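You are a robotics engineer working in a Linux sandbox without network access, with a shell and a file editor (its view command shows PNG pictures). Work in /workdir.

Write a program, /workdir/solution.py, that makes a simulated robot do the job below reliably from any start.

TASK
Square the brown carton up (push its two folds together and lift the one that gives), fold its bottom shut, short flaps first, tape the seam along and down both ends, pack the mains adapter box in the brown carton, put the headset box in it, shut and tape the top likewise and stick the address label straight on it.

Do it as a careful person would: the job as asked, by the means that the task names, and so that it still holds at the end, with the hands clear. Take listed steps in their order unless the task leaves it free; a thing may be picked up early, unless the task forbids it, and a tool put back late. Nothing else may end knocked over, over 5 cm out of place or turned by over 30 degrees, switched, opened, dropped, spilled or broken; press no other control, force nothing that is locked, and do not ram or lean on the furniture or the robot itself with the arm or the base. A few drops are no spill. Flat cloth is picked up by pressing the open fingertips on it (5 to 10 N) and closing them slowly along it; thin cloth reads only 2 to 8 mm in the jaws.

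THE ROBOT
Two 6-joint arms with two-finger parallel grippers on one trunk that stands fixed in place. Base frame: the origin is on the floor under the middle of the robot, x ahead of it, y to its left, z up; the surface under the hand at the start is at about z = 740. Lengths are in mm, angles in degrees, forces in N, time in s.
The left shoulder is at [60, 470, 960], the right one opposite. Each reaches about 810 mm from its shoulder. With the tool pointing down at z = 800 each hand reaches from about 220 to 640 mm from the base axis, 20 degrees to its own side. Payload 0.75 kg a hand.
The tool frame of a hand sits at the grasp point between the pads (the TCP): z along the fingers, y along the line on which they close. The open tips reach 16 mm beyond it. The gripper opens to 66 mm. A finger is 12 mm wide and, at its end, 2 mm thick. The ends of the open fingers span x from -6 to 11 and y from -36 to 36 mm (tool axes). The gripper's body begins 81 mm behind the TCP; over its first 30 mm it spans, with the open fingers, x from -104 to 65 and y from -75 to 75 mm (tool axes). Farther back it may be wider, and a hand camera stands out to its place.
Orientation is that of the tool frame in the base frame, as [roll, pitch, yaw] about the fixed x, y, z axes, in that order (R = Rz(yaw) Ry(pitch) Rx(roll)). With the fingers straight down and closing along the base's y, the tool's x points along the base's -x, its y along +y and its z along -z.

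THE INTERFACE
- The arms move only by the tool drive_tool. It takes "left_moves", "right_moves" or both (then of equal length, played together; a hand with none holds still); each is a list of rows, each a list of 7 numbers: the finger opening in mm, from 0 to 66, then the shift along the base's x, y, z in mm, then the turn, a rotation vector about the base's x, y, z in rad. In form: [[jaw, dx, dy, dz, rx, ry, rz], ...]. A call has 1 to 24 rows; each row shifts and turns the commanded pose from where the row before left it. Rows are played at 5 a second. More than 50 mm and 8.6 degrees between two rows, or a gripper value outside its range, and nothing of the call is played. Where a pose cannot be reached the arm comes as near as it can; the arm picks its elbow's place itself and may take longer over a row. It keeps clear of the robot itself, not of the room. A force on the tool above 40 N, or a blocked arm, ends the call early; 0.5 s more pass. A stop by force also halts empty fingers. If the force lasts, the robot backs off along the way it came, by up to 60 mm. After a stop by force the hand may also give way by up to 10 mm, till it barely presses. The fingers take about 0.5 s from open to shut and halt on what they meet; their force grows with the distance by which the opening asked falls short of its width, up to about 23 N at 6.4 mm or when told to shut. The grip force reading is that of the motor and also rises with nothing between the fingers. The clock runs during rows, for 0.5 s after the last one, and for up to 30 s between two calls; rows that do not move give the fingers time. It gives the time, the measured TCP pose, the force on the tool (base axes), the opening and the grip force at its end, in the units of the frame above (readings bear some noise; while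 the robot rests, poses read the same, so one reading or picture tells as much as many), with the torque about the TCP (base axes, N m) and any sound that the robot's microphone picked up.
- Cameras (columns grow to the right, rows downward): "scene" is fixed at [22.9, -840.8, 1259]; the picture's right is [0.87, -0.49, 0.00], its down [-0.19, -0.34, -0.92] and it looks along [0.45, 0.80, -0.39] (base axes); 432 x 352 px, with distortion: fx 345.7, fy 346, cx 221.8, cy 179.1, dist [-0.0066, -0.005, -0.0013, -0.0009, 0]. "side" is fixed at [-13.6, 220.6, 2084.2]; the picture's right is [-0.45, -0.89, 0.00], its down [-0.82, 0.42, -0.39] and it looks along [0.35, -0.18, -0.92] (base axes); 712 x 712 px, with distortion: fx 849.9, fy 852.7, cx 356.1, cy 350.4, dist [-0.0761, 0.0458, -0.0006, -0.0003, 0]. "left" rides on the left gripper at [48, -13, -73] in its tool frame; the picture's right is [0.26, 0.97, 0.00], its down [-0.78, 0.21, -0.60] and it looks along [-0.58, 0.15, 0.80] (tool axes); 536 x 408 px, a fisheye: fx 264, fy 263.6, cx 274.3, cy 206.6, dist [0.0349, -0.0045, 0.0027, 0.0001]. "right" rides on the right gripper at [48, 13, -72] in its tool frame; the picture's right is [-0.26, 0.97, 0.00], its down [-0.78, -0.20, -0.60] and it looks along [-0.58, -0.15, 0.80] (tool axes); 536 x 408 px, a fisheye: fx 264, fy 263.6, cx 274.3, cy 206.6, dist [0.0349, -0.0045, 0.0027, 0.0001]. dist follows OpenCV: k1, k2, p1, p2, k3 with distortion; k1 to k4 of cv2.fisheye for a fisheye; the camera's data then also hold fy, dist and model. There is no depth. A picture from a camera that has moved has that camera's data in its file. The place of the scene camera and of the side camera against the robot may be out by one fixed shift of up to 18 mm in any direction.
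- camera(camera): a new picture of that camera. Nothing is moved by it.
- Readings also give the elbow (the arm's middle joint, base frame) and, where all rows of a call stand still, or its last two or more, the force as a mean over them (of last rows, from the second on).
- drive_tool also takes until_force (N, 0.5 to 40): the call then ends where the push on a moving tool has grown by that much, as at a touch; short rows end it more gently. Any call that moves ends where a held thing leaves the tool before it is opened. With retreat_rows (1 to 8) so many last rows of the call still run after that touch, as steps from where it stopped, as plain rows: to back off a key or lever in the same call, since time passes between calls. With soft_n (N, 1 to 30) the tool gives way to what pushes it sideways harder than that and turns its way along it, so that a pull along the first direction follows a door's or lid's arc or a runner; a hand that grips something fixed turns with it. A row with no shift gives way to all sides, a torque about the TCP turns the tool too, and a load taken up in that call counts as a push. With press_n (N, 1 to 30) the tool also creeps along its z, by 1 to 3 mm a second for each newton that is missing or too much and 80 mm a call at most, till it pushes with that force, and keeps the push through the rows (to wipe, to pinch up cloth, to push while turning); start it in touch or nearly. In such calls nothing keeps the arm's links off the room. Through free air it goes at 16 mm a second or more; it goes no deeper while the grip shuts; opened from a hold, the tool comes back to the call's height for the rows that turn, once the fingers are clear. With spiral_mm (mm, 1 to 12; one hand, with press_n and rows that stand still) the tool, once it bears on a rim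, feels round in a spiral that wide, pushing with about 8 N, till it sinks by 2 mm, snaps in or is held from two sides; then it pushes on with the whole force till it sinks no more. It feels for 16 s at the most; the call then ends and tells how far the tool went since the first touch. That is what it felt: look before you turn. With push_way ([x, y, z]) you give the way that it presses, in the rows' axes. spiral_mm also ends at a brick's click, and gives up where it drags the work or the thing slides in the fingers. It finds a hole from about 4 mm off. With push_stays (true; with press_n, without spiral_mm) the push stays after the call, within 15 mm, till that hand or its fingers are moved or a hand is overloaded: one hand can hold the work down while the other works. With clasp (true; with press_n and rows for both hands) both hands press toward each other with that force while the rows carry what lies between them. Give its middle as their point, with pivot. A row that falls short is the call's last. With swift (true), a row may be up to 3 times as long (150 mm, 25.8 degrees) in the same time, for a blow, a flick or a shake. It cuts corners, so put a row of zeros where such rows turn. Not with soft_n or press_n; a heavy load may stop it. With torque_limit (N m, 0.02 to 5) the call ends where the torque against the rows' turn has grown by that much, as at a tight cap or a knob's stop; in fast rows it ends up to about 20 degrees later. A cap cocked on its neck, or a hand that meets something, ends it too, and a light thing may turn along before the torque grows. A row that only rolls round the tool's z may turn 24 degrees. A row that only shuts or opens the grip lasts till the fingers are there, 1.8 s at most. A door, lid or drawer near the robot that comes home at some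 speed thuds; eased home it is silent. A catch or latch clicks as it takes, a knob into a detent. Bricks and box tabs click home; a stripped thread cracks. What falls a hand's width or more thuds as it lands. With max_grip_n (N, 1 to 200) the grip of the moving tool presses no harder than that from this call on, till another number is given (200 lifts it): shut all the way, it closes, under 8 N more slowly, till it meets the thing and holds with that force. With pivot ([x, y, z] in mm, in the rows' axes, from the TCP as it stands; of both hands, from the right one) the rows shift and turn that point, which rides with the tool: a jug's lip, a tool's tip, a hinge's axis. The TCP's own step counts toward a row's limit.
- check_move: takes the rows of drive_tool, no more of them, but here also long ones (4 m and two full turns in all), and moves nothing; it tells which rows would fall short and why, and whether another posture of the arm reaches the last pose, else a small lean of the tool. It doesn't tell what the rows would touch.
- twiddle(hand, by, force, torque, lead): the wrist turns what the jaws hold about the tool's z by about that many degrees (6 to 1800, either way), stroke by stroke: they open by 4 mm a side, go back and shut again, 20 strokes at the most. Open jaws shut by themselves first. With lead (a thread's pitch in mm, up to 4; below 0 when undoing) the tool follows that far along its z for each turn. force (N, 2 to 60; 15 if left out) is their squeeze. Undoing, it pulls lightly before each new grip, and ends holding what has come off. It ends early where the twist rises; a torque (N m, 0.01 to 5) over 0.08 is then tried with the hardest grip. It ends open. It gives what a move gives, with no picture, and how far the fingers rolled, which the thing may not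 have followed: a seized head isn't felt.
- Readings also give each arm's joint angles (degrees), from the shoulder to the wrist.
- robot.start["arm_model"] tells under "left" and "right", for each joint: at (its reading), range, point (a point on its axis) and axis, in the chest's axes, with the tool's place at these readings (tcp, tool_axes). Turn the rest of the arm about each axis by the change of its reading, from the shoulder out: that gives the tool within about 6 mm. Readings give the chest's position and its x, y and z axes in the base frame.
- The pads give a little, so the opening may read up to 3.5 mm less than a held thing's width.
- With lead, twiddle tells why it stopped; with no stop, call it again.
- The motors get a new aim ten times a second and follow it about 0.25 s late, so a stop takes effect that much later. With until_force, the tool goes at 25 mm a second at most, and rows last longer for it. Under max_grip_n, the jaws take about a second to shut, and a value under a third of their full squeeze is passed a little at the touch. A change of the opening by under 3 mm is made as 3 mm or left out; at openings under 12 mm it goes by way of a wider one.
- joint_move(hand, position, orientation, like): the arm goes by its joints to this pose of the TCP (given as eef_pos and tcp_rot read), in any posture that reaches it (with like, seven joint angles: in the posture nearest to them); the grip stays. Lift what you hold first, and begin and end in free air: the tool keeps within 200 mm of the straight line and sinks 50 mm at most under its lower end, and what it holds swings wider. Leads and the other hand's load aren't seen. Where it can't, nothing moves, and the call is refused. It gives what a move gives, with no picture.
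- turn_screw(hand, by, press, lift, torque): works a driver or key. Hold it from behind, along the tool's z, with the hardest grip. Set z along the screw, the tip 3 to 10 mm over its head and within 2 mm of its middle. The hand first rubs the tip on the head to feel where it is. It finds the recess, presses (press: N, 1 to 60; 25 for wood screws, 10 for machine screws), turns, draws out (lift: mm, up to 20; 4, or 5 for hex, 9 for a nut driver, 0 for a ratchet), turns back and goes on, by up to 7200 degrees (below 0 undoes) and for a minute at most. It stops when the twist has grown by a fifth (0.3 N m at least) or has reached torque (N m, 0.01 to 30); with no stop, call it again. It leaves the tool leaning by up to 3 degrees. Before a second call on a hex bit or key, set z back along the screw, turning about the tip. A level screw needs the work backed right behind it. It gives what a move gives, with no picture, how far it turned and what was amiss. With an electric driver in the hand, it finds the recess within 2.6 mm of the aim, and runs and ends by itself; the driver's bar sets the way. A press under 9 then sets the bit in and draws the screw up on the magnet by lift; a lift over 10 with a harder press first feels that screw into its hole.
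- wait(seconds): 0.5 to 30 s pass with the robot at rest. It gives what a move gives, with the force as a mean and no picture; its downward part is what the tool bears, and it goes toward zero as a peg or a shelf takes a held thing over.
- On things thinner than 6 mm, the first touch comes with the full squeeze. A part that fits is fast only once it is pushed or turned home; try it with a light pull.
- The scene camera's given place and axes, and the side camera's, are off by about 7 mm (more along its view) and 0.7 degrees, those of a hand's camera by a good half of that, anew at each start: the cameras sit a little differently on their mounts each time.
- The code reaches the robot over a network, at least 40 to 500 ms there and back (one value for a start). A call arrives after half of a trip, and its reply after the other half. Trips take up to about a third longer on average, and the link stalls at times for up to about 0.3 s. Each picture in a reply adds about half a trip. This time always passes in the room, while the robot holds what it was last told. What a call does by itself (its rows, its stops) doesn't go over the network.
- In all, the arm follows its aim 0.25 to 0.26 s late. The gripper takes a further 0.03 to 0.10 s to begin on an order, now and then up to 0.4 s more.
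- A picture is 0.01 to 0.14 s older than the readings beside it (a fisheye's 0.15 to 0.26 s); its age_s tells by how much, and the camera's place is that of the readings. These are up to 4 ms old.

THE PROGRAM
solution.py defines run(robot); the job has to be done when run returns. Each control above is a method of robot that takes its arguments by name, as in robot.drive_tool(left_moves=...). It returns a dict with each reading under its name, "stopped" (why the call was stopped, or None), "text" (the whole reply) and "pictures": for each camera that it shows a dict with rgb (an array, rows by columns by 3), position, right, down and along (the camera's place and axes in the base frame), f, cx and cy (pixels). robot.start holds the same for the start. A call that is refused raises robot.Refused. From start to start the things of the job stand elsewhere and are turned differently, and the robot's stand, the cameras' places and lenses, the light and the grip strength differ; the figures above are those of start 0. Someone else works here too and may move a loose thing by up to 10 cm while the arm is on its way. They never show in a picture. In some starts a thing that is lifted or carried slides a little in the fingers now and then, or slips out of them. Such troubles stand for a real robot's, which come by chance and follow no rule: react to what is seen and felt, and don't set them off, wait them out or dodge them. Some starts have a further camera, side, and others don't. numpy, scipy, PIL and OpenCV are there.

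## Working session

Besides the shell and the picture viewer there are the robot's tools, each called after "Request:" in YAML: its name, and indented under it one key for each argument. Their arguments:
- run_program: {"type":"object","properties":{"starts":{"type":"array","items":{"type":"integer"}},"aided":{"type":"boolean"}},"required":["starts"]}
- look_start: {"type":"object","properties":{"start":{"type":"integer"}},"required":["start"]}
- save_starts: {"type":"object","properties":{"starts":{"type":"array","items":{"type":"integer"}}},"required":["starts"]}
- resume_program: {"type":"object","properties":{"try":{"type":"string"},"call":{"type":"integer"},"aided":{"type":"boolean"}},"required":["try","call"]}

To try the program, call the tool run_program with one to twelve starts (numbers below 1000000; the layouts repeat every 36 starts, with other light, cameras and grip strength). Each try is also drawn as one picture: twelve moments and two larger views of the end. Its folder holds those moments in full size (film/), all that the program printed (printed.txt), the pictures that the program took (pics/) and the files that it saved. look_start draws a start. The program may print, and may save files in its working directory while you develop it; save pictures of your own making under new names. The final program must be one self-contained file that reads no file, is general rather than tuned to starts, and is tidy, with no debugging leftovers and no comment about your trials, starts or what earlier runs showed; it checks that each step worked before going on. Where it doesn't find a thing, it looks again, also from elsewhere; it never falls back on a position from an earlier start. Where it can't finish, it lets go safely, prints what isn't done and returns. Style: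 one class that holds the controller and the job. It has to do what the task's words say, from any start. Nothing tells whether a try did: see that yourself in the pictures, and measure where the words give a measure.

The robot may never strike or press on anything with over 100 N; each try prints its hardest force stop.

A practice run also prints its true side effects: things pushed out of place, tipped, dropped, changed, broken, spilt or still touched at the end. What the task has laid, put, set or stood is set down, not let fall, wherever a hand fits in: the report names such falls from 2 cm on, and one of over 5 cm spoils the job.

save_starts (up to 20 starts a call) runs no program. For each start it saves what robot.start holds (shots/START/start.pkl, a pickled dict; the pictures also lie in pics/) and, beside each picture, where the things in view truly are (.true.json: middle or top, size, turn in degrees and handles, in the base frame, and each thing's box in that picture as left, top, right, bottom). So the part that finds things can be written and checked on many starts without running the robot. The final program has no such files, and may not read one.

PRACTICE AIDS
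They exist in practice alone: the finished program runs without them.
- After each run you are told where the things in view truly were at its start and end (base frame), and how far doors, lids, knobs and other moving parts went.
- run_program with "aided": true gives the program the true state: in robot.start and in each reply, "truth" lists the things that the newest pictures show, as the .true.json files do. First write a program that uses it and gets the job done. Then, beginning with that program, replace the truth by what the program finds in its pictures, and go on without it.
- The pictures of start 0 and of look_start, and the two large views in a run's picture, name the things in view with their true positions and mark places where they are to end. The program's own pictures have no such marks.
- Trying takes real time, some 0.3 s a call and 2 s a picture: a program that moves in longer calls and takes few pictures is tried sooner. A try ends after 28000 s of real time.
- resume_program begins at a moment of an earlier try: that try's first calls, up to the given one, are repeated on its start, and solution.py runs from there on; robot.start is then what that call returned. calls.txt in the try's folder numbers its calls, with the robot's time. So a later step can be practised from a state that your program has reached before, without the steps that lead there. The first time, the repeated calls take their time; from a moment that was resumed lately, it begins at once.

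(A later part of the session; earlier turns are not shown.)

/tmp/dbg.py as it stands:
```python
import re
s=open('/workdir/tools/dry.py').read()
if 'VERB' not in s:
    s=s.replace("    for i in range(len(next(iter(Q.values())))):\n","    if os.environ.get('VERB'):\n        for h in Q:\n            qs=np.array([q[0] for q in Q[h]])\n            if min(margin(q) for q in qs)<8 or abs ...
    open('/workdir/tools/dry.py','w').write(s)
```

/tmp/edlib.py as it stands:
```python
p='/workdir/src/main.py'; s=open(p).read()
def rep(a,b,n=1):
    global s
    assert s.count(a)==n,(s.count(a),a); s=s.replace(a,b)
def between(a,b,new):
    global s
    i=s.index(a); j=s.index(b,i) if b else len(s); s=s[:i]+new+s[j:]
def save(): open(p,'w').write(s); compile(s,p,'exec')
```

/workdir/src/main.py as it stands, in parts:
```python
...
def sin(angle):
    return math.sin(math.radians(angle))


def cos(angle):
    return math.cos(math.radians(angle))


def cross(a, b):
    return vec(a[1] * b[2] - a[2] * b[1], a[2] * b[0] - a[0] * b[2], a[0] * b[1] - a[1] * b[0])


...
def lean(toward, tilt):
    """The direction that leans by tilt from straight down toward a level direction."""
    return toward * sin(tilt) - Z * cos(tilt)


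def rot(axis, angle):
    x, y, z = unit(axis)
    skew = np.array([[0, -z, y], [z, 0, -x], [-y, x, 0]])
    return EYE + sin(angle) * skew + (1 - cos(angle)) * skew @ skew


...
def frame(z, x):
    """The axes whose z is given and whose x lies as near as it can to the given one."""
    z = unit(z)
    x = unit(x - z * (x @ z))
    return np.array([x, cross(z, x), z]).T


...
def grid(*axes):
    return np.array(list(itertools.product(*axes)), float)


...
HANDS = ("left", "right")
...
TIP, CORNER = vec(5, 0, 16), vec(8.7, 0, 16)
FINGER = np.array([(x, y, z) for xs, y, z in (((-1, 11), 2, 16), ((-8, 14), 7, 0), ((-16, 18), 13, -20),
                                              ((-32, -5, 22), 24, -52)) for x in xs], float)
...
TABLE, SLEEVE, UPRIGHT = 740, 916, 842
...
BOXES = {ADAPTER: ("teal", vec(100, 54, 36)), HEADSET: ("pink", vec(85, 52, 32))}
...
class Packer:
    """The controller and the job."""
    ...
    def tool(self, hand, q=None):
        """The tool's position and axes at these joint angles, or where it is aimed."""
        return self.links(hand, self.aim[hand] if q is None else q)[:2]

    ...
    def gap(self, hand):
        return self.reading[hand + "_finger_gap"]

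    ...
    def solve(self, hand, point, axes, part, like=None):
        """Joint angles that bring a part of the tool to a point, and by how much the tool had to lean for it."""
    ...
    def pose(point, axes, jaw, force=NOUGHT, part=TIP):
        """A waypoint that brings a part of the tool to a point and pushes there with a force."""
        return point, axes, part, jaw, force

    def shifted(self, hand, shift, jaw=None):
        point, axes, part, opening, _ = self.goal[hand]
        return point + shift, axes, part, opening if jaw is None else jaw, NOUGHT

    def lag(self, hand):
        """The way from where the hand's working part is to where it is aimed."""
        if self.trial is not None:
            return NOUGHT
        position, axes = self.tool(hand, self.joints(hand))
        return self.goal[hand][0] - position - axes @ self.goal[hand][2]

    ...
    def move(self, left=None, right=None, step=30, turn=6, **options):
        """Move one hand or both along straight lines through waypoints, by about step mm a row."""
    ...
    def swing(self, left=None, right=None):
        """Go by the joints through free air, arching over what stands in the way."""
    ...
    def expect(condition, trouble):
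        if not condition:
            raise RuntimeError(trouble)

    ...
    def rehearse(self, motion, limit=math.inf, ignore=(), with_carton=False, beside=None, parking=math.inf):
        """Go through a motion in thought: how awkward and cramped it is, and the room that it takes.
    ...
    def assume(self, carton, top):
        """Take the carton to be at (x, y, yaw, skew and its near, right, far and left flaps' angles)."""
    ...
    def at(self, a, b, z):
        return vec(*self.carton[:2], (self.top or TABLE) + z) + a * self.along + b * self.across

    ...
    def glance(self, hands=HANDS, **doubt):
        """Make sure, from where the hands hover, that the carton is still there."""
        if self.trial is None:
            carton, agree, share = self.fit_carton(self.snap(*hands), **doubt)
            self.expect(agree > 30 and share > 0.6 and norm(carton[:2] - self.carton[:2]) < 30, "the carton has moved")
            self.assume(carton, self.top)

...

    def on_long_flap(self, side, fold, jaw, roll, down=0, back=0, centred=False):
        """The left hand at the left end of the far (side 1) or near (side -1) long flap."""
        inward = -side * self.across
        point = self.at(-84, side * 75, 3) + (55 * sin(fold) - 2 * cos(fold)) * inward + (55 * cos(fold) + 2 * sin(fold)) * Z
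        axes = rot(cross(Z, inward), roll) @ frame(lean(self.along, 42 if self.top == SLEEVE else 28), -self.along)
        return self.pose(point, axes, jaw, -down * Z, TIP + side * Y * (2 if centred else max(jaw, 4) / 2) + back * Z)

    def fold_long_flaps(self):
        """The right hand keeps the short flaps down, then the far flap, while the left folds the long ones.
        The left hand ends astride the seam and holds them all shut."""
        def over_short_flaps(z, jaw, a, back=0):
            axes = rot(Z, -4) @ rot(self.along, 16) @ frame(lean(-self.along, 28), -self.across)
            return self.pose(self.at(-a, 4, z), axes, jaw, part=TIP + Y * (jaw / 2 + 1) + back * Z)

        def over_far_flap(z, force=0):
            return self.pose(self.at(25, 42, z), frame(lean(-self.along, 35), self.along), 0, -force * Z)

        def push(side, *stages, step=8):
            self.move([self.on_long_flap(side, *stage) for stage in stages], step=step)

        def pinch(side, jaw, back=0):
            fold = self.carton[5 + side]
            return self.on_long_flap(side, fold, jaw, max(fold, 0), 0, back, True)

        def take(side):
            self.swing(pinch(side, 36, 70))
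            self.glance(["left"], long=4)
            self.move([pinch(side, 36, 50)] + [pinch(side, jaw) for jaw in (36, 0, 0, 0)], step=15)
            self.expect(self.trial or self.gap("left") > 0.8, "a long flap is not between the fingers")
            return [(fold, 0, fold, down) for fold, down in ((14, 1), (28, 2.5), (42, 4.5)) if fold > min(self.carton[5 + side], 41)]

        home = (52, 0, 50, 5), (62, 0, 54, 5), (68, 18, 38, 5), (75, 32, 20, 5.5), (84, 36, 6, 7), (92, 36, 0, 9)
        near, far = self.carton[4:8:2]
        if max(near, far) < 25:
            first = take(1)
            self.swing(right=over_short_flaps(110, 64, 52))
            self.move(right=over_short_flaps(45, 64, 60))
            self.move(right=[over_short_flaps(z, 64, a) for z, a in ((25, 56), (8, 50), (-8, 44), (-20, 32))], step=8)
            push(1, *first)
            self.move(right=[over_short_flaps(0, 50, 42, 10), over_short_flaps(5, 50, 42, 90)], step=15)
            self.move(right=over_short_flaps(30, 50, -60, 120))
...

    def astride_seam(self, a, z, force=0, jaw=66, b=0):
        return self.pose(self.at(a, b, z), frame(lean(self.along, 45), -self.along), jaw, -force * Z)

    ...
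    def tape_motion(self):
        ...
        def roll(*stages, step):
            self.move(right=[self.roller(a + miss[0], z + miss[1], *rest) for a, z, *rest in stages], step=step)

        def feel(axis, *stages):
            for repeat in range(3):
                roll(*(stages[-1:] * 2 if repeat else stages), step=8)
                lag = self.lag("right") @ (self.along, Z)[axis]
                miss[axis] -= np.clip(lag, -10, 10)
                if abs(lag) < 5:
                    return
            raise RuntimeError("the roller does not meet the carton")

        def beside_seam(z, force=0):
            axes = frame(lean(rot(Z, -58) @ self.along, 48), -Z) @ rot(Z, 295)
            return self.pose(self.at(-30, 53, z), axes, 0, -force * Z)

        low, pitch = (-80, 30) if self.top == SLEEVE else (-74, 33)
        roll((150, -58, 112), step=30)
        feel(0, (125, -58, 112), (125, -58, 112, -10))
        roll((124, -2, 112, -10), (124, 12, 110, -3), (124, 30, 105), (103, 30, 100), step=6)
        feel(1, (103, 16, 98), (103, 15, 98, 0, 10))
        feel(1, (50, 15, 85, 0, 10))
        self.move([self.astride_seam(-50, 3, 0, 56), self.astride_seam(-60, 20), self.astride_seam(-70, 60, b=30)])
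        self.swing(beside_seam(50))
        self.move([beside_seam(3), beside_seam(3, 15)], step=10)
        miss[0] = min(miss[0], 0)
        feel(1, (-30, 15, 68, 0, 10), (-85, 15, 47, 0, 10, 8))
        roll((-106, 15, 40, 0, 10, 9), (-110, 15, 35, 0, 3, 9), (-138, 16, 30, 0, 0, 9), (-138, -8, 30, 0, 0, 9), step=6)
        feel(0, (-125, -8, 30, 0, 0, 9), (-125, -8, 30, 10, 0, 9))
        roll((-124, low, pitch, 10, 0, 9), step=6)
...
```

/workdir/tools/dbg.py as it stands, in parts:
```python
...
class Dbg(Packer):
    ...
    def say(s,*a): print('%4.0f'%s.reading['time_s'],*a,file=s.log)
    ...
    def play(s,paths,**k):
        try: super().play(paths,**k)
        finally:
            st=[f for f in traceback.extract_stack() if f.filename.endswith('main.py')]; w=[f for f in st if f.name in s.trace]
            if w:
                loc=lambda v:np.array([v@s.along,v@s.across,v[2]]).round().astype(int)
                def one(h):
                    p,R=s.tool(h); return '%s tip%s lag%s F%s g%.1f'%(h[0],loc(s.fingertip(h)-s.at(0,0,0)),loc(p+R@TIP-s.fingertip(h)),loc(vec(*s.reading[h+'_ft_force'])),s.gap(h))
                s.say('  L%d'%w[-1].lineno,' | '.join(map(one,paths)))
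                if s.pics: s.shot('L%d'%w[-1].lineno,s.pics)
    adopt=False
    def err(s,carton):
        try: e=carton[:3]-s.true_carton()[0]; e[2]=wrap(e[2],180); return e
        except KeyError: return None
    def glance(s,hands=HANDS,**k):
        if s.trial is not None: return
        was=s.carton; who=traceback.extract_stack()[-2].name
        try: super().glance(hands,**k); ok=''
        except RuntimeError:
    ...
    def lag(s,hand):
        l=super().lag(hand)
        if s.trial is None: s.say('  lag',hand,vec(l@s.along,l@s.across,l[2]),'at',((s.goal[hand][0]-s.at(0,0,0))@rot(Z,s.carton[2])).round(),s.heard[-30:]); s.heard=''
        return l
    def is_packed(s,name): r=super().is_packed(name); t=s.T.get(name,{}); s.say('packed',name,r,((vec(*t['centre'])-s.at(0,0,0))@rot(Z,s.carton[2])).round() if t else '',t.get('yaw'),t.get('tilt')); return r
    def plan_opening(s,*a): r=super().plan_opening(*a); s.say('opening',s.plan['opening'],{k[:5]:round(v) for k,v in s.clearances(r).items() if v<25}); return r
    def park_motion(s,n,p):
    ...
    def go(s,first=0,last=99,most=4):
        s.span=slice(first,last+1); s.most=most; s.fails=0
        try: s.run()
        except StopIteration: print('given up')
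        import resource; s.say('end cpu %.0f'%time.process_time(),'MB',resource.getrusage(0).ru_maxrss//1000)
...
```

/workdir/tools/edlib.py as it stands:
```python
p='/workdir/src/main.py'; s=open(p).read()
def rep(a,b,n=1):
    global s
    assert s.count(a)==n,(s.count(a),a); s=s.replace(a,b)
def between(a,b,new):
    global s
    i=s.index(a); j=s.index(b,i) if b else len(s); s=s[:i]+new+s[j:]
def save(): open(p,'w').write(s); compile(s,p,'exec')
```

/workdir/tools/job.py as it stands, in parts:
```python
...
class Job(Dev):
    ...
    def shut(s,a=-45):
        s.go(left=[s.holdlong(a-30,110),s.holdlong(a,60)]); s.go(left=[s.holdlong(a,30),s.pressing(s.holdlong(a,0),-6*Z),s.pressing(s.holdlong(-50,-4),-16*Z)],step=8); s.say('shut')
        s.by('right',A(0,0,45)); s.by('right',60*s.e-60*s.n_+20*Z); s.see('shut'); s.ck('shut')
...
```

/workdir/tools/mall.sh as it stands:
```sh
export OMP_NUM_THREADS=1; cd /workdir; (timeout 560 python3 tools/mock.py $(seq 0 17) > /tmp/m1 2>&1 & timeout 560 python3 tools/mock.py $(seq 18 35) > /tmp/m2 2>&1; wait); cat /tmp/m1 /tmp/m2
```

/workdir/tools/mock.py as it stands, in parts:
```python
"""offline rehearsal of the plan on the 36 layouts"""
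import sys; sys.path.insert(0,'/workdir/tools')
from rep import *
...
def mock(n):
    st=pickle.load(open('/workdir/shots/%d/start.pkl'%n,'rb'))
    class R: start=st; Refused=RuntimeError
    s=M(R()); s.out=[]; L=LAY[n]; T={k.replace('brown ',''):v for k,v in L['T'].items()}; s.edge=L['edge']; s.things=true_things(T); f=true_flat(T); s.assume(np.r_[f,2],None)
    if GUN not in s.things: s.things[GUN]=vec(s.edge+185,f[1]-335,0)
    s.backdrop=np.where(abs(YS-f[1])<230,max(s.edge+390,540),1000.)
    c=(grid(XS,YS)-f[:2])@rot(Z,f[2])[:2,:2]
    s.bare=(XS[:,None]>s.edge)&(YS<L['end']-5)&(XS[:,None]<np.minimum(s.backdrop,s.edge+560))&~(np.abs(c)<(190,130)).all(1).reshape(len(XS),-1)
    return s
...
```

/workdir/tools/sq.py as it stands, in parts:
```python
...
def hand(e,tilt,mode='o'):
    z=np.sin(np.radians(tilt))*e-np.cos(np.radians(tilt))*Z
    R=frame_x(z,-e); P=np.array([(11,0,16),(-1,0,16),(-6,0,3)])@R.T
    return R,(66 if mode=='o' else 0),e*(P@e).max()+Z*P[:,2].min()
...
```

```bash
cd /workdir; cat tools/geo.py; cat > /tmp/e.py <<'E'
import sys; sys.path.insert(0,'/workdir/tools')
from edlib import *
between('''    def on_long_flap(self''','''    def astride_seam(self''','''    def on_long_flap(self, side, fold, jaw, roll, down=0, back=0, centred=False):
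        """The left hand near the left end of the far (side 1) or near (side -1) long flap."""
        inward = -side * self.across
        point = (self.at(-72 - 12 * side, side * 75, 3) + (46 * sin(fold) - 2 * cos(fold)) * inward
                 + (46 * cos(fold) + 2 * sin(fold)) * Z)
        axes = rot(cross(Z, inward), roll) @ frame(lean(self.along, 42 if self.top == SLEEVE else 28), -self.along)
        return self.pose(point, axes, jaw, -down * Z, TIP + side * Y * (2 if centred else max(jaw, 4) / 2) + back * Z)

    def fold_long_flaps(self):
        """The right hand keeps the short flaps down, then the far flap, while the left folds the long ones.
        The left hand ends astride the seam and holds them all shut."""
        def over_short_flaps(z, jaw, a, back=0):
            axes = rot(Z, -4) @ rot(self.along, 16) @ frame(lean(-self.along, 28), -self.across)
            return self.pose(self.at(-a, 4, z), axes, jaw, part=TIP + Y * (jaw / 2 + 1) + back * Z)

        def over_far_flap(z, force=0):
            return self.pose(self.at(45, 35, z), frame(lean(-self.along, 20), -self.along), 0, -force * Z)

        def push(side, *stages, step=8):
            self.move([self.on_long_flap(side, *stage) for stage in stages], step=step)

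        def pinch(side, jaw, back=0):
            fold = self.carton[5 + side]
            return self.on_long_flap(side, fold, jaw, max(fold, 0), 0, back, True)

        def take(side):
            self.swing(pinch(side, 36, 80))
            self.glance(["left"], long=4)
            self.move([pinch(side, 36, 60)] + [pinch(side, jaw) for jaw in (36, 0, 0, 0, 0)], step=15)
            self.expect(self.trial or self.gap("left") > 0.8, "a long flap is not between the fingers")
            return [(fold, 0, fold + 4, down) for fold, down in ((10, 4), (26, 5.5), (42, 7))
                    if fold > min(self.carton[5 + side], 41)]

        home = (52, 0, 53, 8), (60, 0, 55, 8), (66, 22, 38, 8), (70, 34, 20, 9), (76, 44, 6, 10), (84, 46, 0, 10), (91, 46, 0, 11)
        near, far = self.carton[4:8:2]
        if max(near, far) < 25:
            first = take(1)
            self.swing(right=over_short_flaps(110, 64, 52))
            self.move(right=over_short_flaps(45, 64, 60))
            self.move(right=[over_short_flaps(z, 64, a) for z, a in ((25, 56), (8, 50), (-8, 44), (-20, 32))], step=8)
            push(1, *first)
            self.move(right=[over_short_flaps(0, 50, 42, 10), over_short_flaps(5, 50, 42, 90)], step=15)
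            self.move(right=over_short_flaps(30, 50, -60, 120))
            push(1, *home)
        elif far < 42:
            push(1, *take(1), *home)
        self.swing(right=over_far_flap(110))
        self.move(right=over_far_flap(45))
        self.move(right=[over_far_flap(4), over_far_flap(3, 10)], step=8)
        self.assume(np.r_[self.carton[:5], 90, 90, 90], self.top)
        if far < 42:
            push(1, (85, 46, 0), (60, 46, 0, 0, 80), step=25)
        if near < 42:
            push(-1, *take(-1), *home)
        else:
            self.swing(self.astride_seam(-75, 110))
            self.move([self.astride_seam(-50, 60), self.astride_seam(-50, 30)], step=15)
        self.move([self.astride_seam(-52, 4, 9, 56), self.astride_seam(-50, 2, 15, 56)], step=8)
        self.assume(np.r_[self.carton[:3], np.full(5, 90)], self.top)
        self.move(right=self.shifted("right", 30 * Z))
        self.move(right=self.shifted("right", 60 * self.along - 60 * self.across + 20 * Z))

''')
rep('''        def feel(axis, *stages):
            for repeat in range(3):
                roll(*(stages[-1:] * 2 if repeat else stages), step=8)''','''        def feel(axis, *stages):
            for repeat in range(3):
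                roll(*(stages[-1:] * 2 if repeat else stages), step=8)''')
rep('''(124, 30, 105), (103, 30, 100), step=6)
        feel(1, (103, 16, 98), (103, 15, 98, 0, 10))
''','''(124, 32, 105), (94, 32, 98), step=6)
        feel(1, (94, 17, 96), (94, 16, 96, 0, 10))
        roll((min(102, 102 + self.lag("right") @ self.along), 16, 97, 0, 10), step=6)
''')
save()
E
python3 /tmp/e.py; sed -i 's/s.things\[GUN\]=vec(s.edge+185,f\[1\]-335,0)/s.things[GUN]=vec(s.edge+240,L["end"]-850,10)/; s/max(s.edge+390,540)/s.edge+430/' tools/mock.py
cat > tools/hh.py <<'E'
"""hand-hand distance and joint angles through a motion (offline)"""
import sys; sys.path.insert(0,'/workdir/tools')
from mock import *
def dense(jaw):
    F=np.vstack([FINGER,FINGER*(1,0,1)]); F=(F[:,None]+F[None]).reshape(-1,3)/2+Y*jaw/2
    B=[grid(np.linspace(-36,22,5),range(-75,76,15),(-81,-96,-111)),grid(np.linspace(-104,-36,6),(-22,0,22),(-88,-105,-125)),grid((30,48,65),(-26,0,26),(-70,-98)),grid((-28,0,28),(-28,0,28),range(-125,-216,-15))]
    return np.vstack([F,F*(1,-1,1)]+B)
class H(M):
    def imagine(s,hand,w,like):
        Packer.imagine(s,hand,w,like); s.J[hand]=w[3]
        P=[s.tool(h)[0]+dense(s.J[h])@s.tool(h)[1].T for h in HANDS]; d=KDTree(P[0]).query(P[1])[0].min()
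        ln=[f.lineno for f in traceback.extract_stack() if f.filename.endswith('main.py') and f.name not in('move','swing','both','push','roll')][-1]
        if d<70 or 'ALL' in os.environ: print(ln,hand[0],s.aim[hand].round(),'slack',s.solve(hand,*w[:3],like)[1],'hh %.0f'%d)
if __name__=='__main__':
    s=mock(17); s.__class__=H; s.J=dict(left=66,right=66)
    for top in (SLEEVE,UPRIGHT)[:int(sys.argv[1])]:
        s.assume(np.r_[370,-95,-45,88,0,56,0,56],top); print(s.rehearse(s.fold_long_flaps,ignore=BOXES)[0])
E
python3 tools/hh.py 2 | awk '!s[$0]++'
```

```text
from dev import *
def box(lo,hi,step=12):
    g=np.stack(np.meshgrid(*[np.linspace(a,b,max(2,int((b-a)/step)+1)) for a,b in zip(lo,hi)],indexing='ij'),-1).reshape(-1,3)
    return g[((g==lo)|(g==hi)).any(1)]
def finger(sg):
    return np.array([(x,sg*y,z) for z,x0,x1,t in[(z,-1-(16-z)*.4,11+(16-z)*.2,2+(16-z)*.31) for z in np.arange(16,-50,-4)]+[(z,-32,22,24) for z in(-52,-58,-66,-74,-80)] for x in np.linspace(x0,x1,5) for y in(0,t)])
def handpts(h,jaw):
    y=13*SG[h]
    P={'rail':box((-36,-75,-111),(22,75,-81),8),'housing':np.vstack([A(-82,0,-104.6)+box((-22,-22,-18),(22,22,12),8)@rot(Y,25).T,box((-70,-15,-135),(-30,15,-108))]),'fisheye':box((38,y-13,-98),(65,y+13,-70)),'wrist':box((-28,-28,-225),(28,28,-111))}
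    P['finger+']=finger(1)+A(0,jaw/2,0); P['finger-']=finger(-1)-A(0,jaw/2,0); return P
def armpts(h,q,jaw):
    p,R,el,w=fk(h,q,True); P={k:p+v@R.T for k,v in handpts(h,jaw).items()}
    F=frame(w-el,A(.01,1,.02)); P['forearm']=el+box((-26,-26,0),(26,26,300),20)@F.T; return P
from scipy.spatial import cKDTree
def gap(Pa,Pb):
    nb=[k for k,v in Pb.items() for _ in v]; T=cKDTree(np.vstack(list(Pb.values()))); best=(1e9,)
    for k,v in Pa.items():
        d,i=T.query(v); j=d.argmin()
        if d[j]<best[0]: best=(round(d[j]),k,nb[i[j]])
    return best
def gunpts(p,R):
    a=np.linspace(0,6.28,30); roll=np.array([(35+54*np.cos(t),8+54*np.sin(t),z) for t in a for z in(-27,0,27)])
    return {k:p+v@R.T for k,v in {'handle':box((-153,-25,-17),(-22,-3,17),8),'roll':roll,'nose':box((60,-63,-29),(153,0,29))}.items()}

def flapangles(P):
    """P in carton frame (a,b,z above hinge): where each flap first meets the points"""
    a,b,z=P.T; o={}
    for k,u,w,L,W in(('L',a+108,b,71,72),('R',108-a,b,71,72)):
        m=(np.hypot(u,z)<L)&(abs(w)<W); o[k]=np.degrees(np.arctan2(u[m],z[m])).max() if m.any() else 0
    for k,u in(('far',73-b),('near',73+b)):
        m=(np.hypot(u,z)<77)&(abs(a)<110)&(z>0); o[k]=np.degrees(np.arctan2(u[m],z[m])).min() if m.any() else 99
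    return o
987 l [ 62.   1. 103. -19.  37.  28.] slack 0 hh 1
989 l [ 62.   4. 102. -19.  35.  29.] slack 0 hh 1
989 l [ 60.  14.  98. -21.  29.  29.] slack 0 hh 1
998 r [ 41.  16.  81.  30.  70. -11.] slack 0 hh 49
999 r [ 42.  18.  90.  33.  59. -17.] slack 0 hh 59
1000 r [ 42.  20.  92.  34.  57. -19.] slack 0 hh 64
1000 r [ 41.  21.  93.  35.  55. -22.] slack 0 hh 68
1001 l [ 73.  22.  90. -56.  51.  47.] slack 0 hh 67
1001 l [ 78.  29.  86. -67.  62.  47.] slack 0 hh 61
1002 r [ 40.  20.  94.  35.  56. -23.] slack 0 hh 48
1020 r [37. 36. 57. 20. 90. 81.] slack 0 hh 68
0
987 l [60. 13. 93. -9. 47. 20.] slack 0 hh 2
989 l [ 59.  16.  93. -10.  45.  20.] slack 0 hh 1
989 l [ 59.  24.  90. -10.  38.  20.] slack 0 hh 2
998 r [ 41.  19.  91.  33.  59. -19.] slack 0 hh 34
999 r [ 42.  24.  96.  38.  50. -25.] slack 0 hh 42
1000 r [ 42.  26.  97.  39.  47. -28.] slack 0 hh 49
1000 r [ 41.  28.  98.  41.  46. -31.] slack 0 hh 57
1000 r [ 40.  30.  98.  42.  45. -34.] slack 0 hh 64
1001 l [ 65.  27.  86. -30.  47.  33.] slack 0 hh 64
1001 l [ 72.  34.  80. -45.  59.  41.] slack 0 hh 55
1001 l [ 77.  42.  73. -56.  71.  43.] slack 0 hh 38
1002 r [ 40.  27.  98.  41.  47. -32.] slack 0 hh 13
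1002 r [ 35.  18.  99.  36.  57. -28.] slack 0 hh 43
1008 r [37. 38. 65. 20. 80. 77.] slack 0 hh 55
1009 r [37. 41. 68. 21. 75. 75.] slack 0 hh 66
1009 r [37. 41. 68. 21. 74. 75.] slack 0 hh 66
1012 l [ 67.  31.  87. -17.  37.  33.] slack 0 hh 68
1014 l [68. 35. 74.  1. 40. 27.] slack 0 hh 68
1014 l [62. 32. 83. 33. 32.  1.] slack 0 hh 48
1014 l [ 56.  34.  89.  69.  35. -29.] slack 0 hh 37
1014 l [ 53.  36.  90.  82.  40. -39.] slack 0 hh 36
1014 l [ 52.  37.  91.  85.  41. -43.] slack 0 hh 37
1014 l [ 56.  34.  89.  58.  32. -24.] slack 0 hh 38
1014 l [61. 33. 85. 19. 31.  8.] slack 0 hh 42
1014 l [65. 35. 80. -7. 37. 26.] slack 0 hh 47
1014 l [ 67.  36.  78. -16.  41.  32.] slack 0 hh 46
1014 l [ 67.  36.  79. -16.  40.  32.] slack 0 hh 44
1020 r [37. 39. 66. 20. 79. 77.] slack 0 hh 68
```

```bash
cd /workdir; cat > /tmp/e.py <<'E'
import sys; sys.path.insert(0,'/workdir/tools')
from edlib import *
rep("over_short_flaps(5, 50, 42, 90)], step=15)","over_short_flaps(5, 50, 15, 80)], step=15)")
rep("self.at(45, 35, z), frame(lean(-self.along, 20)","self.at(55, 35, z), frame(lean(-self.along, 20)")
save()
E
python3 /tmp/e.py; python3 tools/hh.py 2 | awk '!s[$0]++ && $NF<45' | tail -12
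python3 - <<'E'
p='/workdir/tools/dbg.py'; s=open(p).read()
s=s.replace("adopt=False","adopt=True").replace("def plan_opening(s,*a): r=super().plan_opening(*a); s.say(","def plan_opening(s,**k): r=super().plan_opening(**k); s.say(")
s=s.replace("if s.trial is None: s.say('  lag'","if s.trial is None and not s.trace: s.say('  lag'")
s=s.replace("' | '.join(map(one,paths)))","' | '.join(map(one,paths)),s.heard[-30:]); s.heard=''")
open(p,'w').write(s)
E
cat > solution.py <<'E'
import sys; sys.path.insert(0,'/workdir/tools')
from dbg import *
def run(robot):
    d=Dbg(robot,2400); d.trace=('push_folds','fold_long_flaps','tape_motion','fold_short_flaps','stand_motion','square_motion','lay_label','pull_label','flip_motion','carry_motion','pack_motion','take_box','take_gun','put_gun_back','splay_motion'); d.pics=(); d.go(most=3)
E
bash tools/mall.sh | cut -c1-200
```

```text
987 l [ 62.   1. 103. -19.  37.  28.] slack 0 hh 1
989 l [ 62.   4. 102. -19.  35.  29.] slack 0 hh 1
989 l [ 60.  14.  98. -21.  29.  29.] slack 0 hh 1
0
987 l [60. 13. 93. -9. 47. 20.] slack 0 hh 2
989 l [ 59.  16.  93. -10.  45.  20.] slack 0 hh 1
989 l [ 59.  24.  90. -10.  38.  20.] slack 0 hh 2
998 r [ 41.  19.  91.  33.  59. -19.] slack 0 hh 34
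999 r [ 42.  24.  96.  38.  50. -25.] slack 0 hh 42
1001 l [ 77.  42.  73. -56.  71.  43.] slack 0 hh 38
1002 r [ 40.  27.  98.  41.  47. -32.] slack 0 hh 13
0 8s bo345,-95,-44 pa345,-70,-82 op-80,0,0,0 to375,-95,-48 st360,-150 P300,300,-69 TAKEm0
1 21s bo340,-95,-44 pa340,-70,-82 op-80,0,-15,0 !6{tape: 12} to370,-95,-48 st355,-60 P340,300,-47 TAKEm0 P400,360,-25 TAKEh0
2 13s bo340,-95,-44 !5 pa340,-70,-82 !8 op-40,80,0,-25 to370,-95,-48 st355,-60 P440,200,-3 TAKEm0 P560,200,85 TAKEh0
3 9s bo409,-95,-48 !8 pa409,-10,-106 !12 op-40,0,0,0 to409,-95,-48 st424,-90 !6 P360,300,-47 TAKEm0 P420,360,-25 TAKEh0
4 23s bo347,-95,-44 pa362,-40,-98 op-40,120,-30,0 !8 to407,-95,-44 st362,-60 !8 P300,340,-69 TAKEm0 P360,420,-25 TAKEh1
5 3s bo340,-95,-44 pa370,-40,-98 op-40,-40,0,25 to370,-95,-48 st355,-60
6 32s bo340,-95,-44 pa340,-40,-82 !11 op-120,0,0,0 !26{tape: 0} to370,-95,-48 st340,-30 !13{tape: 9} P360,300,-47 TAKEm0 P420,360,-25 TAKEh0
7 12s bo363,-95,-48 !7 pa363,-40,-98 !10 op-80,0,0,0 to378,-95,-48 st363,-60 !6 P300,240,-91 TAKEm0 P500,240,-69 TAKEh1
8 18s bo340,-95,-44 pa340,-70,-90 op0,0,0,0 !11{tape: 11} to400,-95,-48 !8 st355,-60 P260,300,-69 TAKEm1
9 13s bo405,-95,-52 !11 pa405,-40,-98 !16 op-120,40,0,0 to405,-95,-48 st420,-60 !10 P340,260,-91 TAKEm1 P500,280,-3 TAKEh0
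10 34s bo361,-95,-48 !7 pa361,-40,-90 !9 op-40,-40,0,0 to376,-120,-48 !28 st376,-60 !6 P560,240,-69 TAKEm0
11 7s bo397,-95,-48 !7 pa412,-10,-106 op-40,-40,0,0 to397,-95,-48 st412,-60 P580,240,85 TAKEh0
12 12s bo357,-95,-44 !6 pa357,-40,-90 !10 op-80,40,0,25 to372,-95,-48 st372,-90 P500,220,-3 TAKEm3 P660,200,-135 !22 TAKEh1
13 11s bo374,-95,-48 !8 pa359,-40,-90 !8 op0,40,0,0 to374,-95,-48 st389,-60 P660,240,-69 !6 TAKEm0 P520,40,63 !37{addr: 6} TAKEh1
14 23s bo355,-120,-52 !8 pa340,-70,-82 !8 op0,0,0,25 !10{stan: -2} to340,-145,-52 !6 st340,-120 !29{addr: -3, stan: -1} P400,220,-47 TAKEm0 P500,220,-47 TAKEh0
15 28s bo368,-95,-48 pa353,-40,-90 !8 op-40,160,-15,0 !12 to353,-95,-44 st383,-60 P380,320,-47 TAKEm0 P300,400,-47 TAKEh0
16 9s bo340,-95,-44 pa355,-40,-90 op0,40,-15,0 to385,-95,-48 st355,-60 P400,340,-47 TAKEh0
17 12s bo340,-95,-44 pa340,-40,-90 op-80,0,0,0 to370,-95,-48 st340,-30 P280,360,-69 TAKEm0 P380,340,-47 TAKEh11
18 16s bo395,-95,-48 !6 pa395,-70,-90 !10 op-40,40,15,-25 !6 to395,-95,-48 st440,-30 P340,300,-47 TAKEm0
19 15s bo347,-95,-44 pa347,-70,-82 !7 op40,80,15,0 !7 to377,-95,-48 st362,-60 P320,320,19 TAKEm0
20 11s bo340,-95,-44 pa340,-70,-90 op-80,0,0,-25 to355,-120,-48 st355,-60 !5 P340,300,-47 TAKEh0
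21 18s bo340,-95,-44 pa340,-70,-82 !6 op-80,40,-30,0 !6{stan: 3} to370,-95,-48 st355,-120 P340,320,-3 TAKEm1 P580,320,-3 TAKEh3
22 17s bo363,-95,-48 !7 pa363,-40,-98 !12 op-40,160,0,0 !8 to363,-120,-48 st378,-60 !8 P500,200,-91 TAKEm0 P580,200,85 !6 TAKEh21
23 18s bo364,-95,-48 !7 pa349,-70,-98 !10 op0,40,0,-25 to349,-120,-48 st379,-60 !8 P360,260,-3 TAKEm0 P480,260,-3 TAKEh1
24 12s bo340,-95,-44 pa340,-40,-90 !6 op-40,40,0,0 to370,-95,-48 st355,-90 P360,320,-47 TAKEh0
25 15s bo340,-95,-44 pa340,-70,-98 !7 op0,0,0,0 to340,-120,-48 st400,-90 P340,280,-3 TAKEm9 P460,280,-25 TAKEh0
26 8s bo403,-95,-48 !7 pa403,-10,-106 !7 op0,0,0,0 to403,-95,-48 st418,-60 !5 P340,300,-47 TAKEh0
27 15s bo340,-95,-44 pa355,-40,-90 op-80,40,-15,25 to370,-95,-48 st340,-30 P360,360,-47 TAKEh0
28 10s bo401,-95,-48 !11 pa401,-40,-98 !11 op0,80,0,-25 to401,-95,-48 st416,-90 !5 P320,240,-91 TAKEm0 P540,240,-47 TAKEh0
29 11s bo345,-95,-44 pa345,-70,-82 op-40,40,-30,0 to375,-95,-48 st390,-90 P340,340,-3 TAKEm0
30 12s bo340,-95,-44 pa340,-70,-82 op-80,40,0,0 to370,-95,-48 st355,-60 P400,360,-47 TAKEm0
31 17s bo443,-95,-52 !12 pa443,-40,-106 !17 op-40,120,0,0 !8 to443,-45,-52 !12 st473,-60 !13 P400,380,-3 TAKEm0 P500,300,-25 TAKEh8
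32 17s bo345,-95,-44 pa360,-40,-90 !6 op-40,-80,30,-25 !12{tape: 14} to375,-95,-48 st360,-60 P440,360,-47 TAKEh13
33 15s bo366,-95,-48 pa351,-40,-90 !8 op-80,0,0,0 !7{tape: 11} to351,-120,-44 st381,-60 P380,300,-25 TAKEm0 P280,300,-113 TAKEh1
34 10s bo428,-95,-52 !10 pa413,-10,-106 !8 op0,80,0,0 !7 to413,-95,-48 st443,-60 !9 P360,280,-47 TAKEm0 P540,300,-25 TAKEh0
35 23s bo340,-95,-44 pa340,-70,-82 !13 op0,0,-30,0 !10{tape: 12} to370,-95,-48 st355,-30 P340,360,-47 TAKEm1 P280,280,-47 TAKEh26
```

```bash
cd /workdir; cat > /tmp/e.py <<'E'
import sys; sys.path.insert(0,'/workdir/tools')
from edlib import *
rep("[over_short_flaps(0, 50, 42, 10), over_short_flaps(5, 50, 15, 80)]","[over_short_flaps(-8, 50, 20, 8), over_short_flaps(5, 50, 10, 80)]")
save()
E
python3 /tmp/e.py; python3 tools/hh.py 2 | awk '!s[$0]++ && $NF<45' | tail -3
```

```text
999 r [ 42.  24.  96.  38.  50. -25.] slack 0 hh 42
1001 l [ 77.  42.  73. -56.  71.  43.] slack 0 hh 38
1002 r [ 37.  29.  98.  41.  47. -35.] slack 0 hh 36
```

Request:
run_program:
  starts: [36,38,42,48,50,57,59,67,71,94]
  aided: true

```text
start 36: the program ran to its end; ended at 566 s after 252 calls; force stops 1, the hardest at 40 N; side effects: mo carton back bottom is still touched; mo gun is still touched; picture: runs/088_start36/film.png
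truly, at the start (base frame, mm): brown carton middle [471.0, -62.0, 742.0], turned -88.0 degrees; mains adapter box middle [308.0, 115.0, 758.0], turned 91.0 degrees; brown carton inside top [427.0, -64.0, 818.0], turned -88.0 degrees; headset box middle [404.0, 240.0, 756.0], turned 153.0 degrees; address label middle [583.0, 140.0, 815.0], turned -76.0 degrees; brown carton back bottom flap middle [389.0, -215.0, 751.0], turned to 0.0 degrees (shut 90.0, open 0.0); brown carton front bottom flap middle [383.0, -65.0, 742.0], turned to 0.0 degrees (shut 90.0, open 0.0); brown carton left bottom flap middle [385.0, -30.0, 748.0], turned to 0.0 degrees (shut 90.0, open 0.0); brown carton back wall middle [478.0, -211.0, 751.0], turned to 178.0 degrees (shut 90.0, open 0.0); label feeder middle [608.0, 146.0, 777.0], turned -76.0 degrees; brown carton left wall middle [470.0, -27.0, 748.0], turned to 2.0 degrees (shut 90.0, open 0.0); brown carton back top flap middle [566.0, -208.0, 751.0], turned to 0.0 degrees (shut 90.0, open 0.0); brown carton front top flap middle [560.0, -58.0, 742.0], turned to 0.0 degrees (shut 90.0, open 0.0); brown carton left top flap middle [555.0, -23.0, 748.0], turned to 0.0 degrees (shut 90.0, open 0.0)
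truly, at the end (base frame, mm): brown carton middle [338.0, -152.0, 866.0], turned -49.0 degrees; mains adapter box middle [301.0, 304.0, 758.0], turned 178.0 degrees; brown carton inside top [396.0, -102.0, 911.0], turned -49.0 degrees; headset box middle [404.0, 240.0, 756.0], turned 153.0 degrees; address label middle [583.0, 140.0, 815.0], turned -76.0 degrees; brown carton back bottom flap middle [422.0, -72.0, 917.0], turned to 90.3 degrees (shut 90.0, open 0.0); brown carton back wall middle [451.0, -48.0, 866.0], turned to 87.9 degrees (shut 90.0, open 0.0); blue tape gun middle [301.0, 37.0, 1050.0], turned -48.0 degrees; brown carton left bottom flap middle [347.0, -43.0, 913.0], turned to 90.0 degrees (shut 90.0, open 0.0); brown carton front bottom flap middle [367.0, -127.0, 917.0], turned to 90.2 degrees (shut 90.0, open 0.0); brown carton left wall middle [321.0, -15.0, 866.0], turned to 92.1 degrees (shut 90.0, open 0.0); brown carton right bottom flap middle [441.0, -157.0, 913.0], turned to 90.0 degrees (shut 90.0, open 0.0); brown carton back top flap middle [451.0, -48.0, 778.0], turned to 0.1 degrees (shut 90.0, open 0.0); brown carton right wall middle [468.0, -184.0, 866.0], turned to 92.1 degrees (shut 90.0, open 0.0); brown carton left top flap middle [321.0, -15.0, 781.0], turned to 0.0 degrees (shut 90.0, open 0.0); brown carton front top flap middle [339.0, -152.0, 778.0], turned to 0.9 degrees (shut 90.0, open 0.0)
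truly, parts that move: brown carton back bottom flap turns from 90 (shut) to 0 (open) degrees: 0 at the start, -0.5 to 90.4 on the way, 90.3 at the end; brown carton front bottom flap turns from 90 (shut) to 0 (open) degrees: 0 at the start, -9.1 to 90.3 on the way, 90.2 at the end; brown carton left bottom flap turns from 90 (shut) to 0 (open) degrees: 0 at the start, -1.1 to 103.3 on the way, 90 at the end; brown carton back wall turns from 90 (shut) to 0 (open) degrees: 178 at the start, 45 to 178 on the way, 87.9 at the end; brown carton left wall turns from 90 (shut) to 0 (open) degrees: 2 at the start, 2 to 135 on the way, 92.1 at the end; brown carton back top flap turns from 90 (shut) to 0 (open) degrees: 0 at the start, -3.7 to 2.9 on the way, 0.1 at the end; brown carton front top flap turns from 90 (shut) to 0 (open) degrees: 0 at the start, -2.2 to 5.3 on the way, 0.9 at the end; brown carton left top flap turns from 90 (shut) to 0 (open) degrees: 0 at the start, 0 to 0 on the way, 0 at the end
FAIL shut and tape the bottom RuntimeError('the tape does not run down both ends')
FAIL shut and tape the bottom RuntimeError('a move was cut short (stopped in row 7 (left hand): the force on the tool passed its limit at 40 N (the re
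FAIL shut and tape the bottom RuntimeError('the roller does not meet the carton')
given up

start 38: the program ran to its end; ended at 183 s after 102 calls; force stops 2, the hardest at 46 N; side effects: none; picture: runs/088_start38/film.png
truly, at the start (base frame, mm): brown carton middle [318.0, -258.0, 742.0], turned -81.0 degrees; mains adapter box middle [375.0, 17.0, 758.0], turned -13.0 degrees; brown carton inside top [274.0, -265.0, 818.0], turned -81.0 degrees; headset box middle [279.0, 167.0, 756.0], turned 136.0 degrees; address label middle [496.0, 68.0, 815.0], turned -108.0 degrees; label feeder middle [521.0, 60.0, 777.0], turned -108.0 degrees; brown carton left wall middle [312.0, -224.0, 748.0], turned to 2.0 degrees (shut 90.0, open 0.0); brown carton back wall middle [342.0, -406.0, 751.0], turned to 178.0 degrees (shut 90.0, open 0.0); brown carton left top flap middle [396.0, -210.0, 748.0], turned to 0.0 degrees (shut 90.0, open 0.0); brown carton front top flap middle [406.0, -244.0, 742.0], turned to 0.0 degrees (shut 90.0, open 0.0); brown carton back top flap middle [430.0, -392.0, 751.0], turned to 0.0 degrees (shut 90.0, open 0.0); brown carton left bottom flap middle [229.0, -237.0, 748.0], turned to 0.0 degrees (shut 90.0, open 0.0); brown carton front bottom flap middle [230.0, -273.0, 742.0], turned to 0.0 degrees (shut 90.0, open 0.0); brown carton back bottom flap middle [255.0, -421.0, 751.0], turned to 0.0 degrees (shut 90.0, open 0.0); brown carton right wall middle [348.0, -441.0, 744.0], turned to 2.0 degrees (shut 90.0, open 0.0); brown carton right top flap middle [432.0, -427.0, 744.0], turned to -0.0 degrees (shut 90.0, open 0.0)
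truly, at the end (base frame, mm): brown carton middle [289.0, -173.0, 742.0], turned -80.0 degrees; mains adapter box middle [447.0, 216.0, 758.0], turned -3.0 degrees; brown carton inside top [245.0, -180.0, 818.0], turned -80.0 degrees; headset box middle [543.0, 195.0, 756.0], turned -117.0 degrees; address label middle [496.0, 68.0, 815.0], turned -108.0 degrees; brown carton left wall middle [283.0, -138.0, 748.0], turned to 2.0 degrees (shut 90.0, open 0.0); brown carton right wall middle [321.0, -355.0, 744.0], turned to 2.0 degrees (shut 90.0, open 0.0); brown carton left top flap middle [366.0, -123.0, 748.0], turned to 0.0 degrees (shut 90.0, open 0.0); brown carton right top flap middle [404.0, -340.0, 744.0], turned to -0.0 degrees (shut 90.0, open 0.0); brown carton right bottom flap middle [237.0, -369.0, 744.0], turned to 0.0 degrees (shut 90.0, open 0.0); brown carton left bottom flap middle [199.0, -153.0, 748.0], turned to 0.0 degrees (shut 90.0, open 0.0); brown carton back wall middle [314.0, -320.0, 751.0], turned to 178.0 degrees (shut 90.0, open 0.0); brown carton front top flap middle [376.0, -157.0, 742.0], turned to 0.1 degrees (shut 90.0, open 0.0); brown carton back top flap middle [402.0, -305.0, 751.0], turned to 0.0 degrees (shut 90.0, open 0.0); brown carton back bottom flap middle [227.0, -336.0, 751.0], turned to 0.0 degrees (shut 90.0, open 0.0); brown carton front bottom flap middle [201.0, -188.0, 742.0], turned to 0.1 degrees (shut 90.0, open 0.0)
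truly, parts that move: brown carton left wall turns from 90 (shut) to 0 (open) degrees: 2 at the start, 2 to 2 on the way, 2 at the end; brown carton back wall turns from 90 (shut) to 0 (open) degrees: 178 at the start, 178 to 178 on the way, 178 at the end; brown carton left top flap turns from 90 (shut) to 0 (open) degrees: 0 at the start, 0 to 0 on the way, 0 at the end; brown carton front top flap turns from 90 (shut) to 0 (open) degrees: 0 at the start, 0 to 0.1 on the way, 0.1 at the end; brown carton back top flap turns from 90 (shut) to 0 (open) degrees: 0 at the start, 0 to 0 on the way, 0 at the end; brown carton left bottom flap turns from 90 (shut) to 0 (open) degrees: 0 at the start, 0 to 0 on the way, 0 at the end; brown carton front bottom flap turns from 90 (shut) to 0 (open) degrees: 0 at the start, 0 to 0.1 on the way, 0.1 at the end; brown carton back bottom flap turns from 90 (shut) to 0 (open) degrees: 0 at the start, 0 to 0 on the way, 0 at the end
FAIL open the carton RuntimeError('a move was cut short (stopped in row 8 (right hand): the force on the tool passed its limit at 41 N (the r
FAIL open the carton RuntimeError('a move was cut short (stopped in row 3 (right hand): the force on the tool passed its limit at 46 N (the r
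FAIL open the carton RuntimeError('a hand cannot get down to the table')
given up

start 42: the program ran to its end; ended at 783 s after 380 calls; force stops 1, the hardest at 40 N; side effects: mo carton back top is still touched; mo carton front top is still touched; picture: runs/088_start42/film.png
truly, at the start (base frame, mm): brown carton middle [446.0, -60.0, 742.0], turned -84.0 degrees; mains adapter box middle [310.0, 222.0, 758.0], turned -129.0 degrees; brown carton inside top [401.0, -65.0, 818.0], turned -84.0 degrees; headset box middle [339.0, 109.0, 756.0], turned 15.0 degrees; address label middle [471.0, 153.0, 815.0], turned -108.0 degrees; label feeder middle [495.0, 145.0, 777.0], turned -108.0 degrees; brown carton left bottom flap middle [358.0, -34.0, 748.0], turned to 0.0 degrees (shut 90.0, open 0.0); brown carton front bottom flap middle [357.0, -69.0, 742.0], turned to 0.0 degrees (shut 90.0, open 0.0); brown carton back bottom flap middle [372.0, -218.0, 751.0], turned to 0.0 degrees (shut 90.0, open 0.0); brown carton left wall middle [442.0, -26.0, 748.0], turned to 2.0 degrees (shut 90.0, open 0.0); brown carton right bottom flap middle [379.0, -253.0, 744.0], turned to -0.0 degrees (shut 90.0, open 0.0); brown carton back wall middle [460.0, -210.0, 751.0], turned to 178.0 degrees (shut 90.0, open 0.0); brown carton left top flap middle [527.0, -17.0, 748.0], turned to 0.0 degrees (shut 90.0, open 0.0); brown carton right wall middle [464.0, -245.0, 744.0], turned to 2.0 degrees (shut 90.0, open 0.0); brown carton front top flap middle [534.0, -52.0, 742.0], turned to 0.0 degrees (shut 90.0, open 0.0); brown carton back top flap middle [549.0, -201.0, 751.0], turned to 0.0 degrees (shut 90.0, open 0.0)
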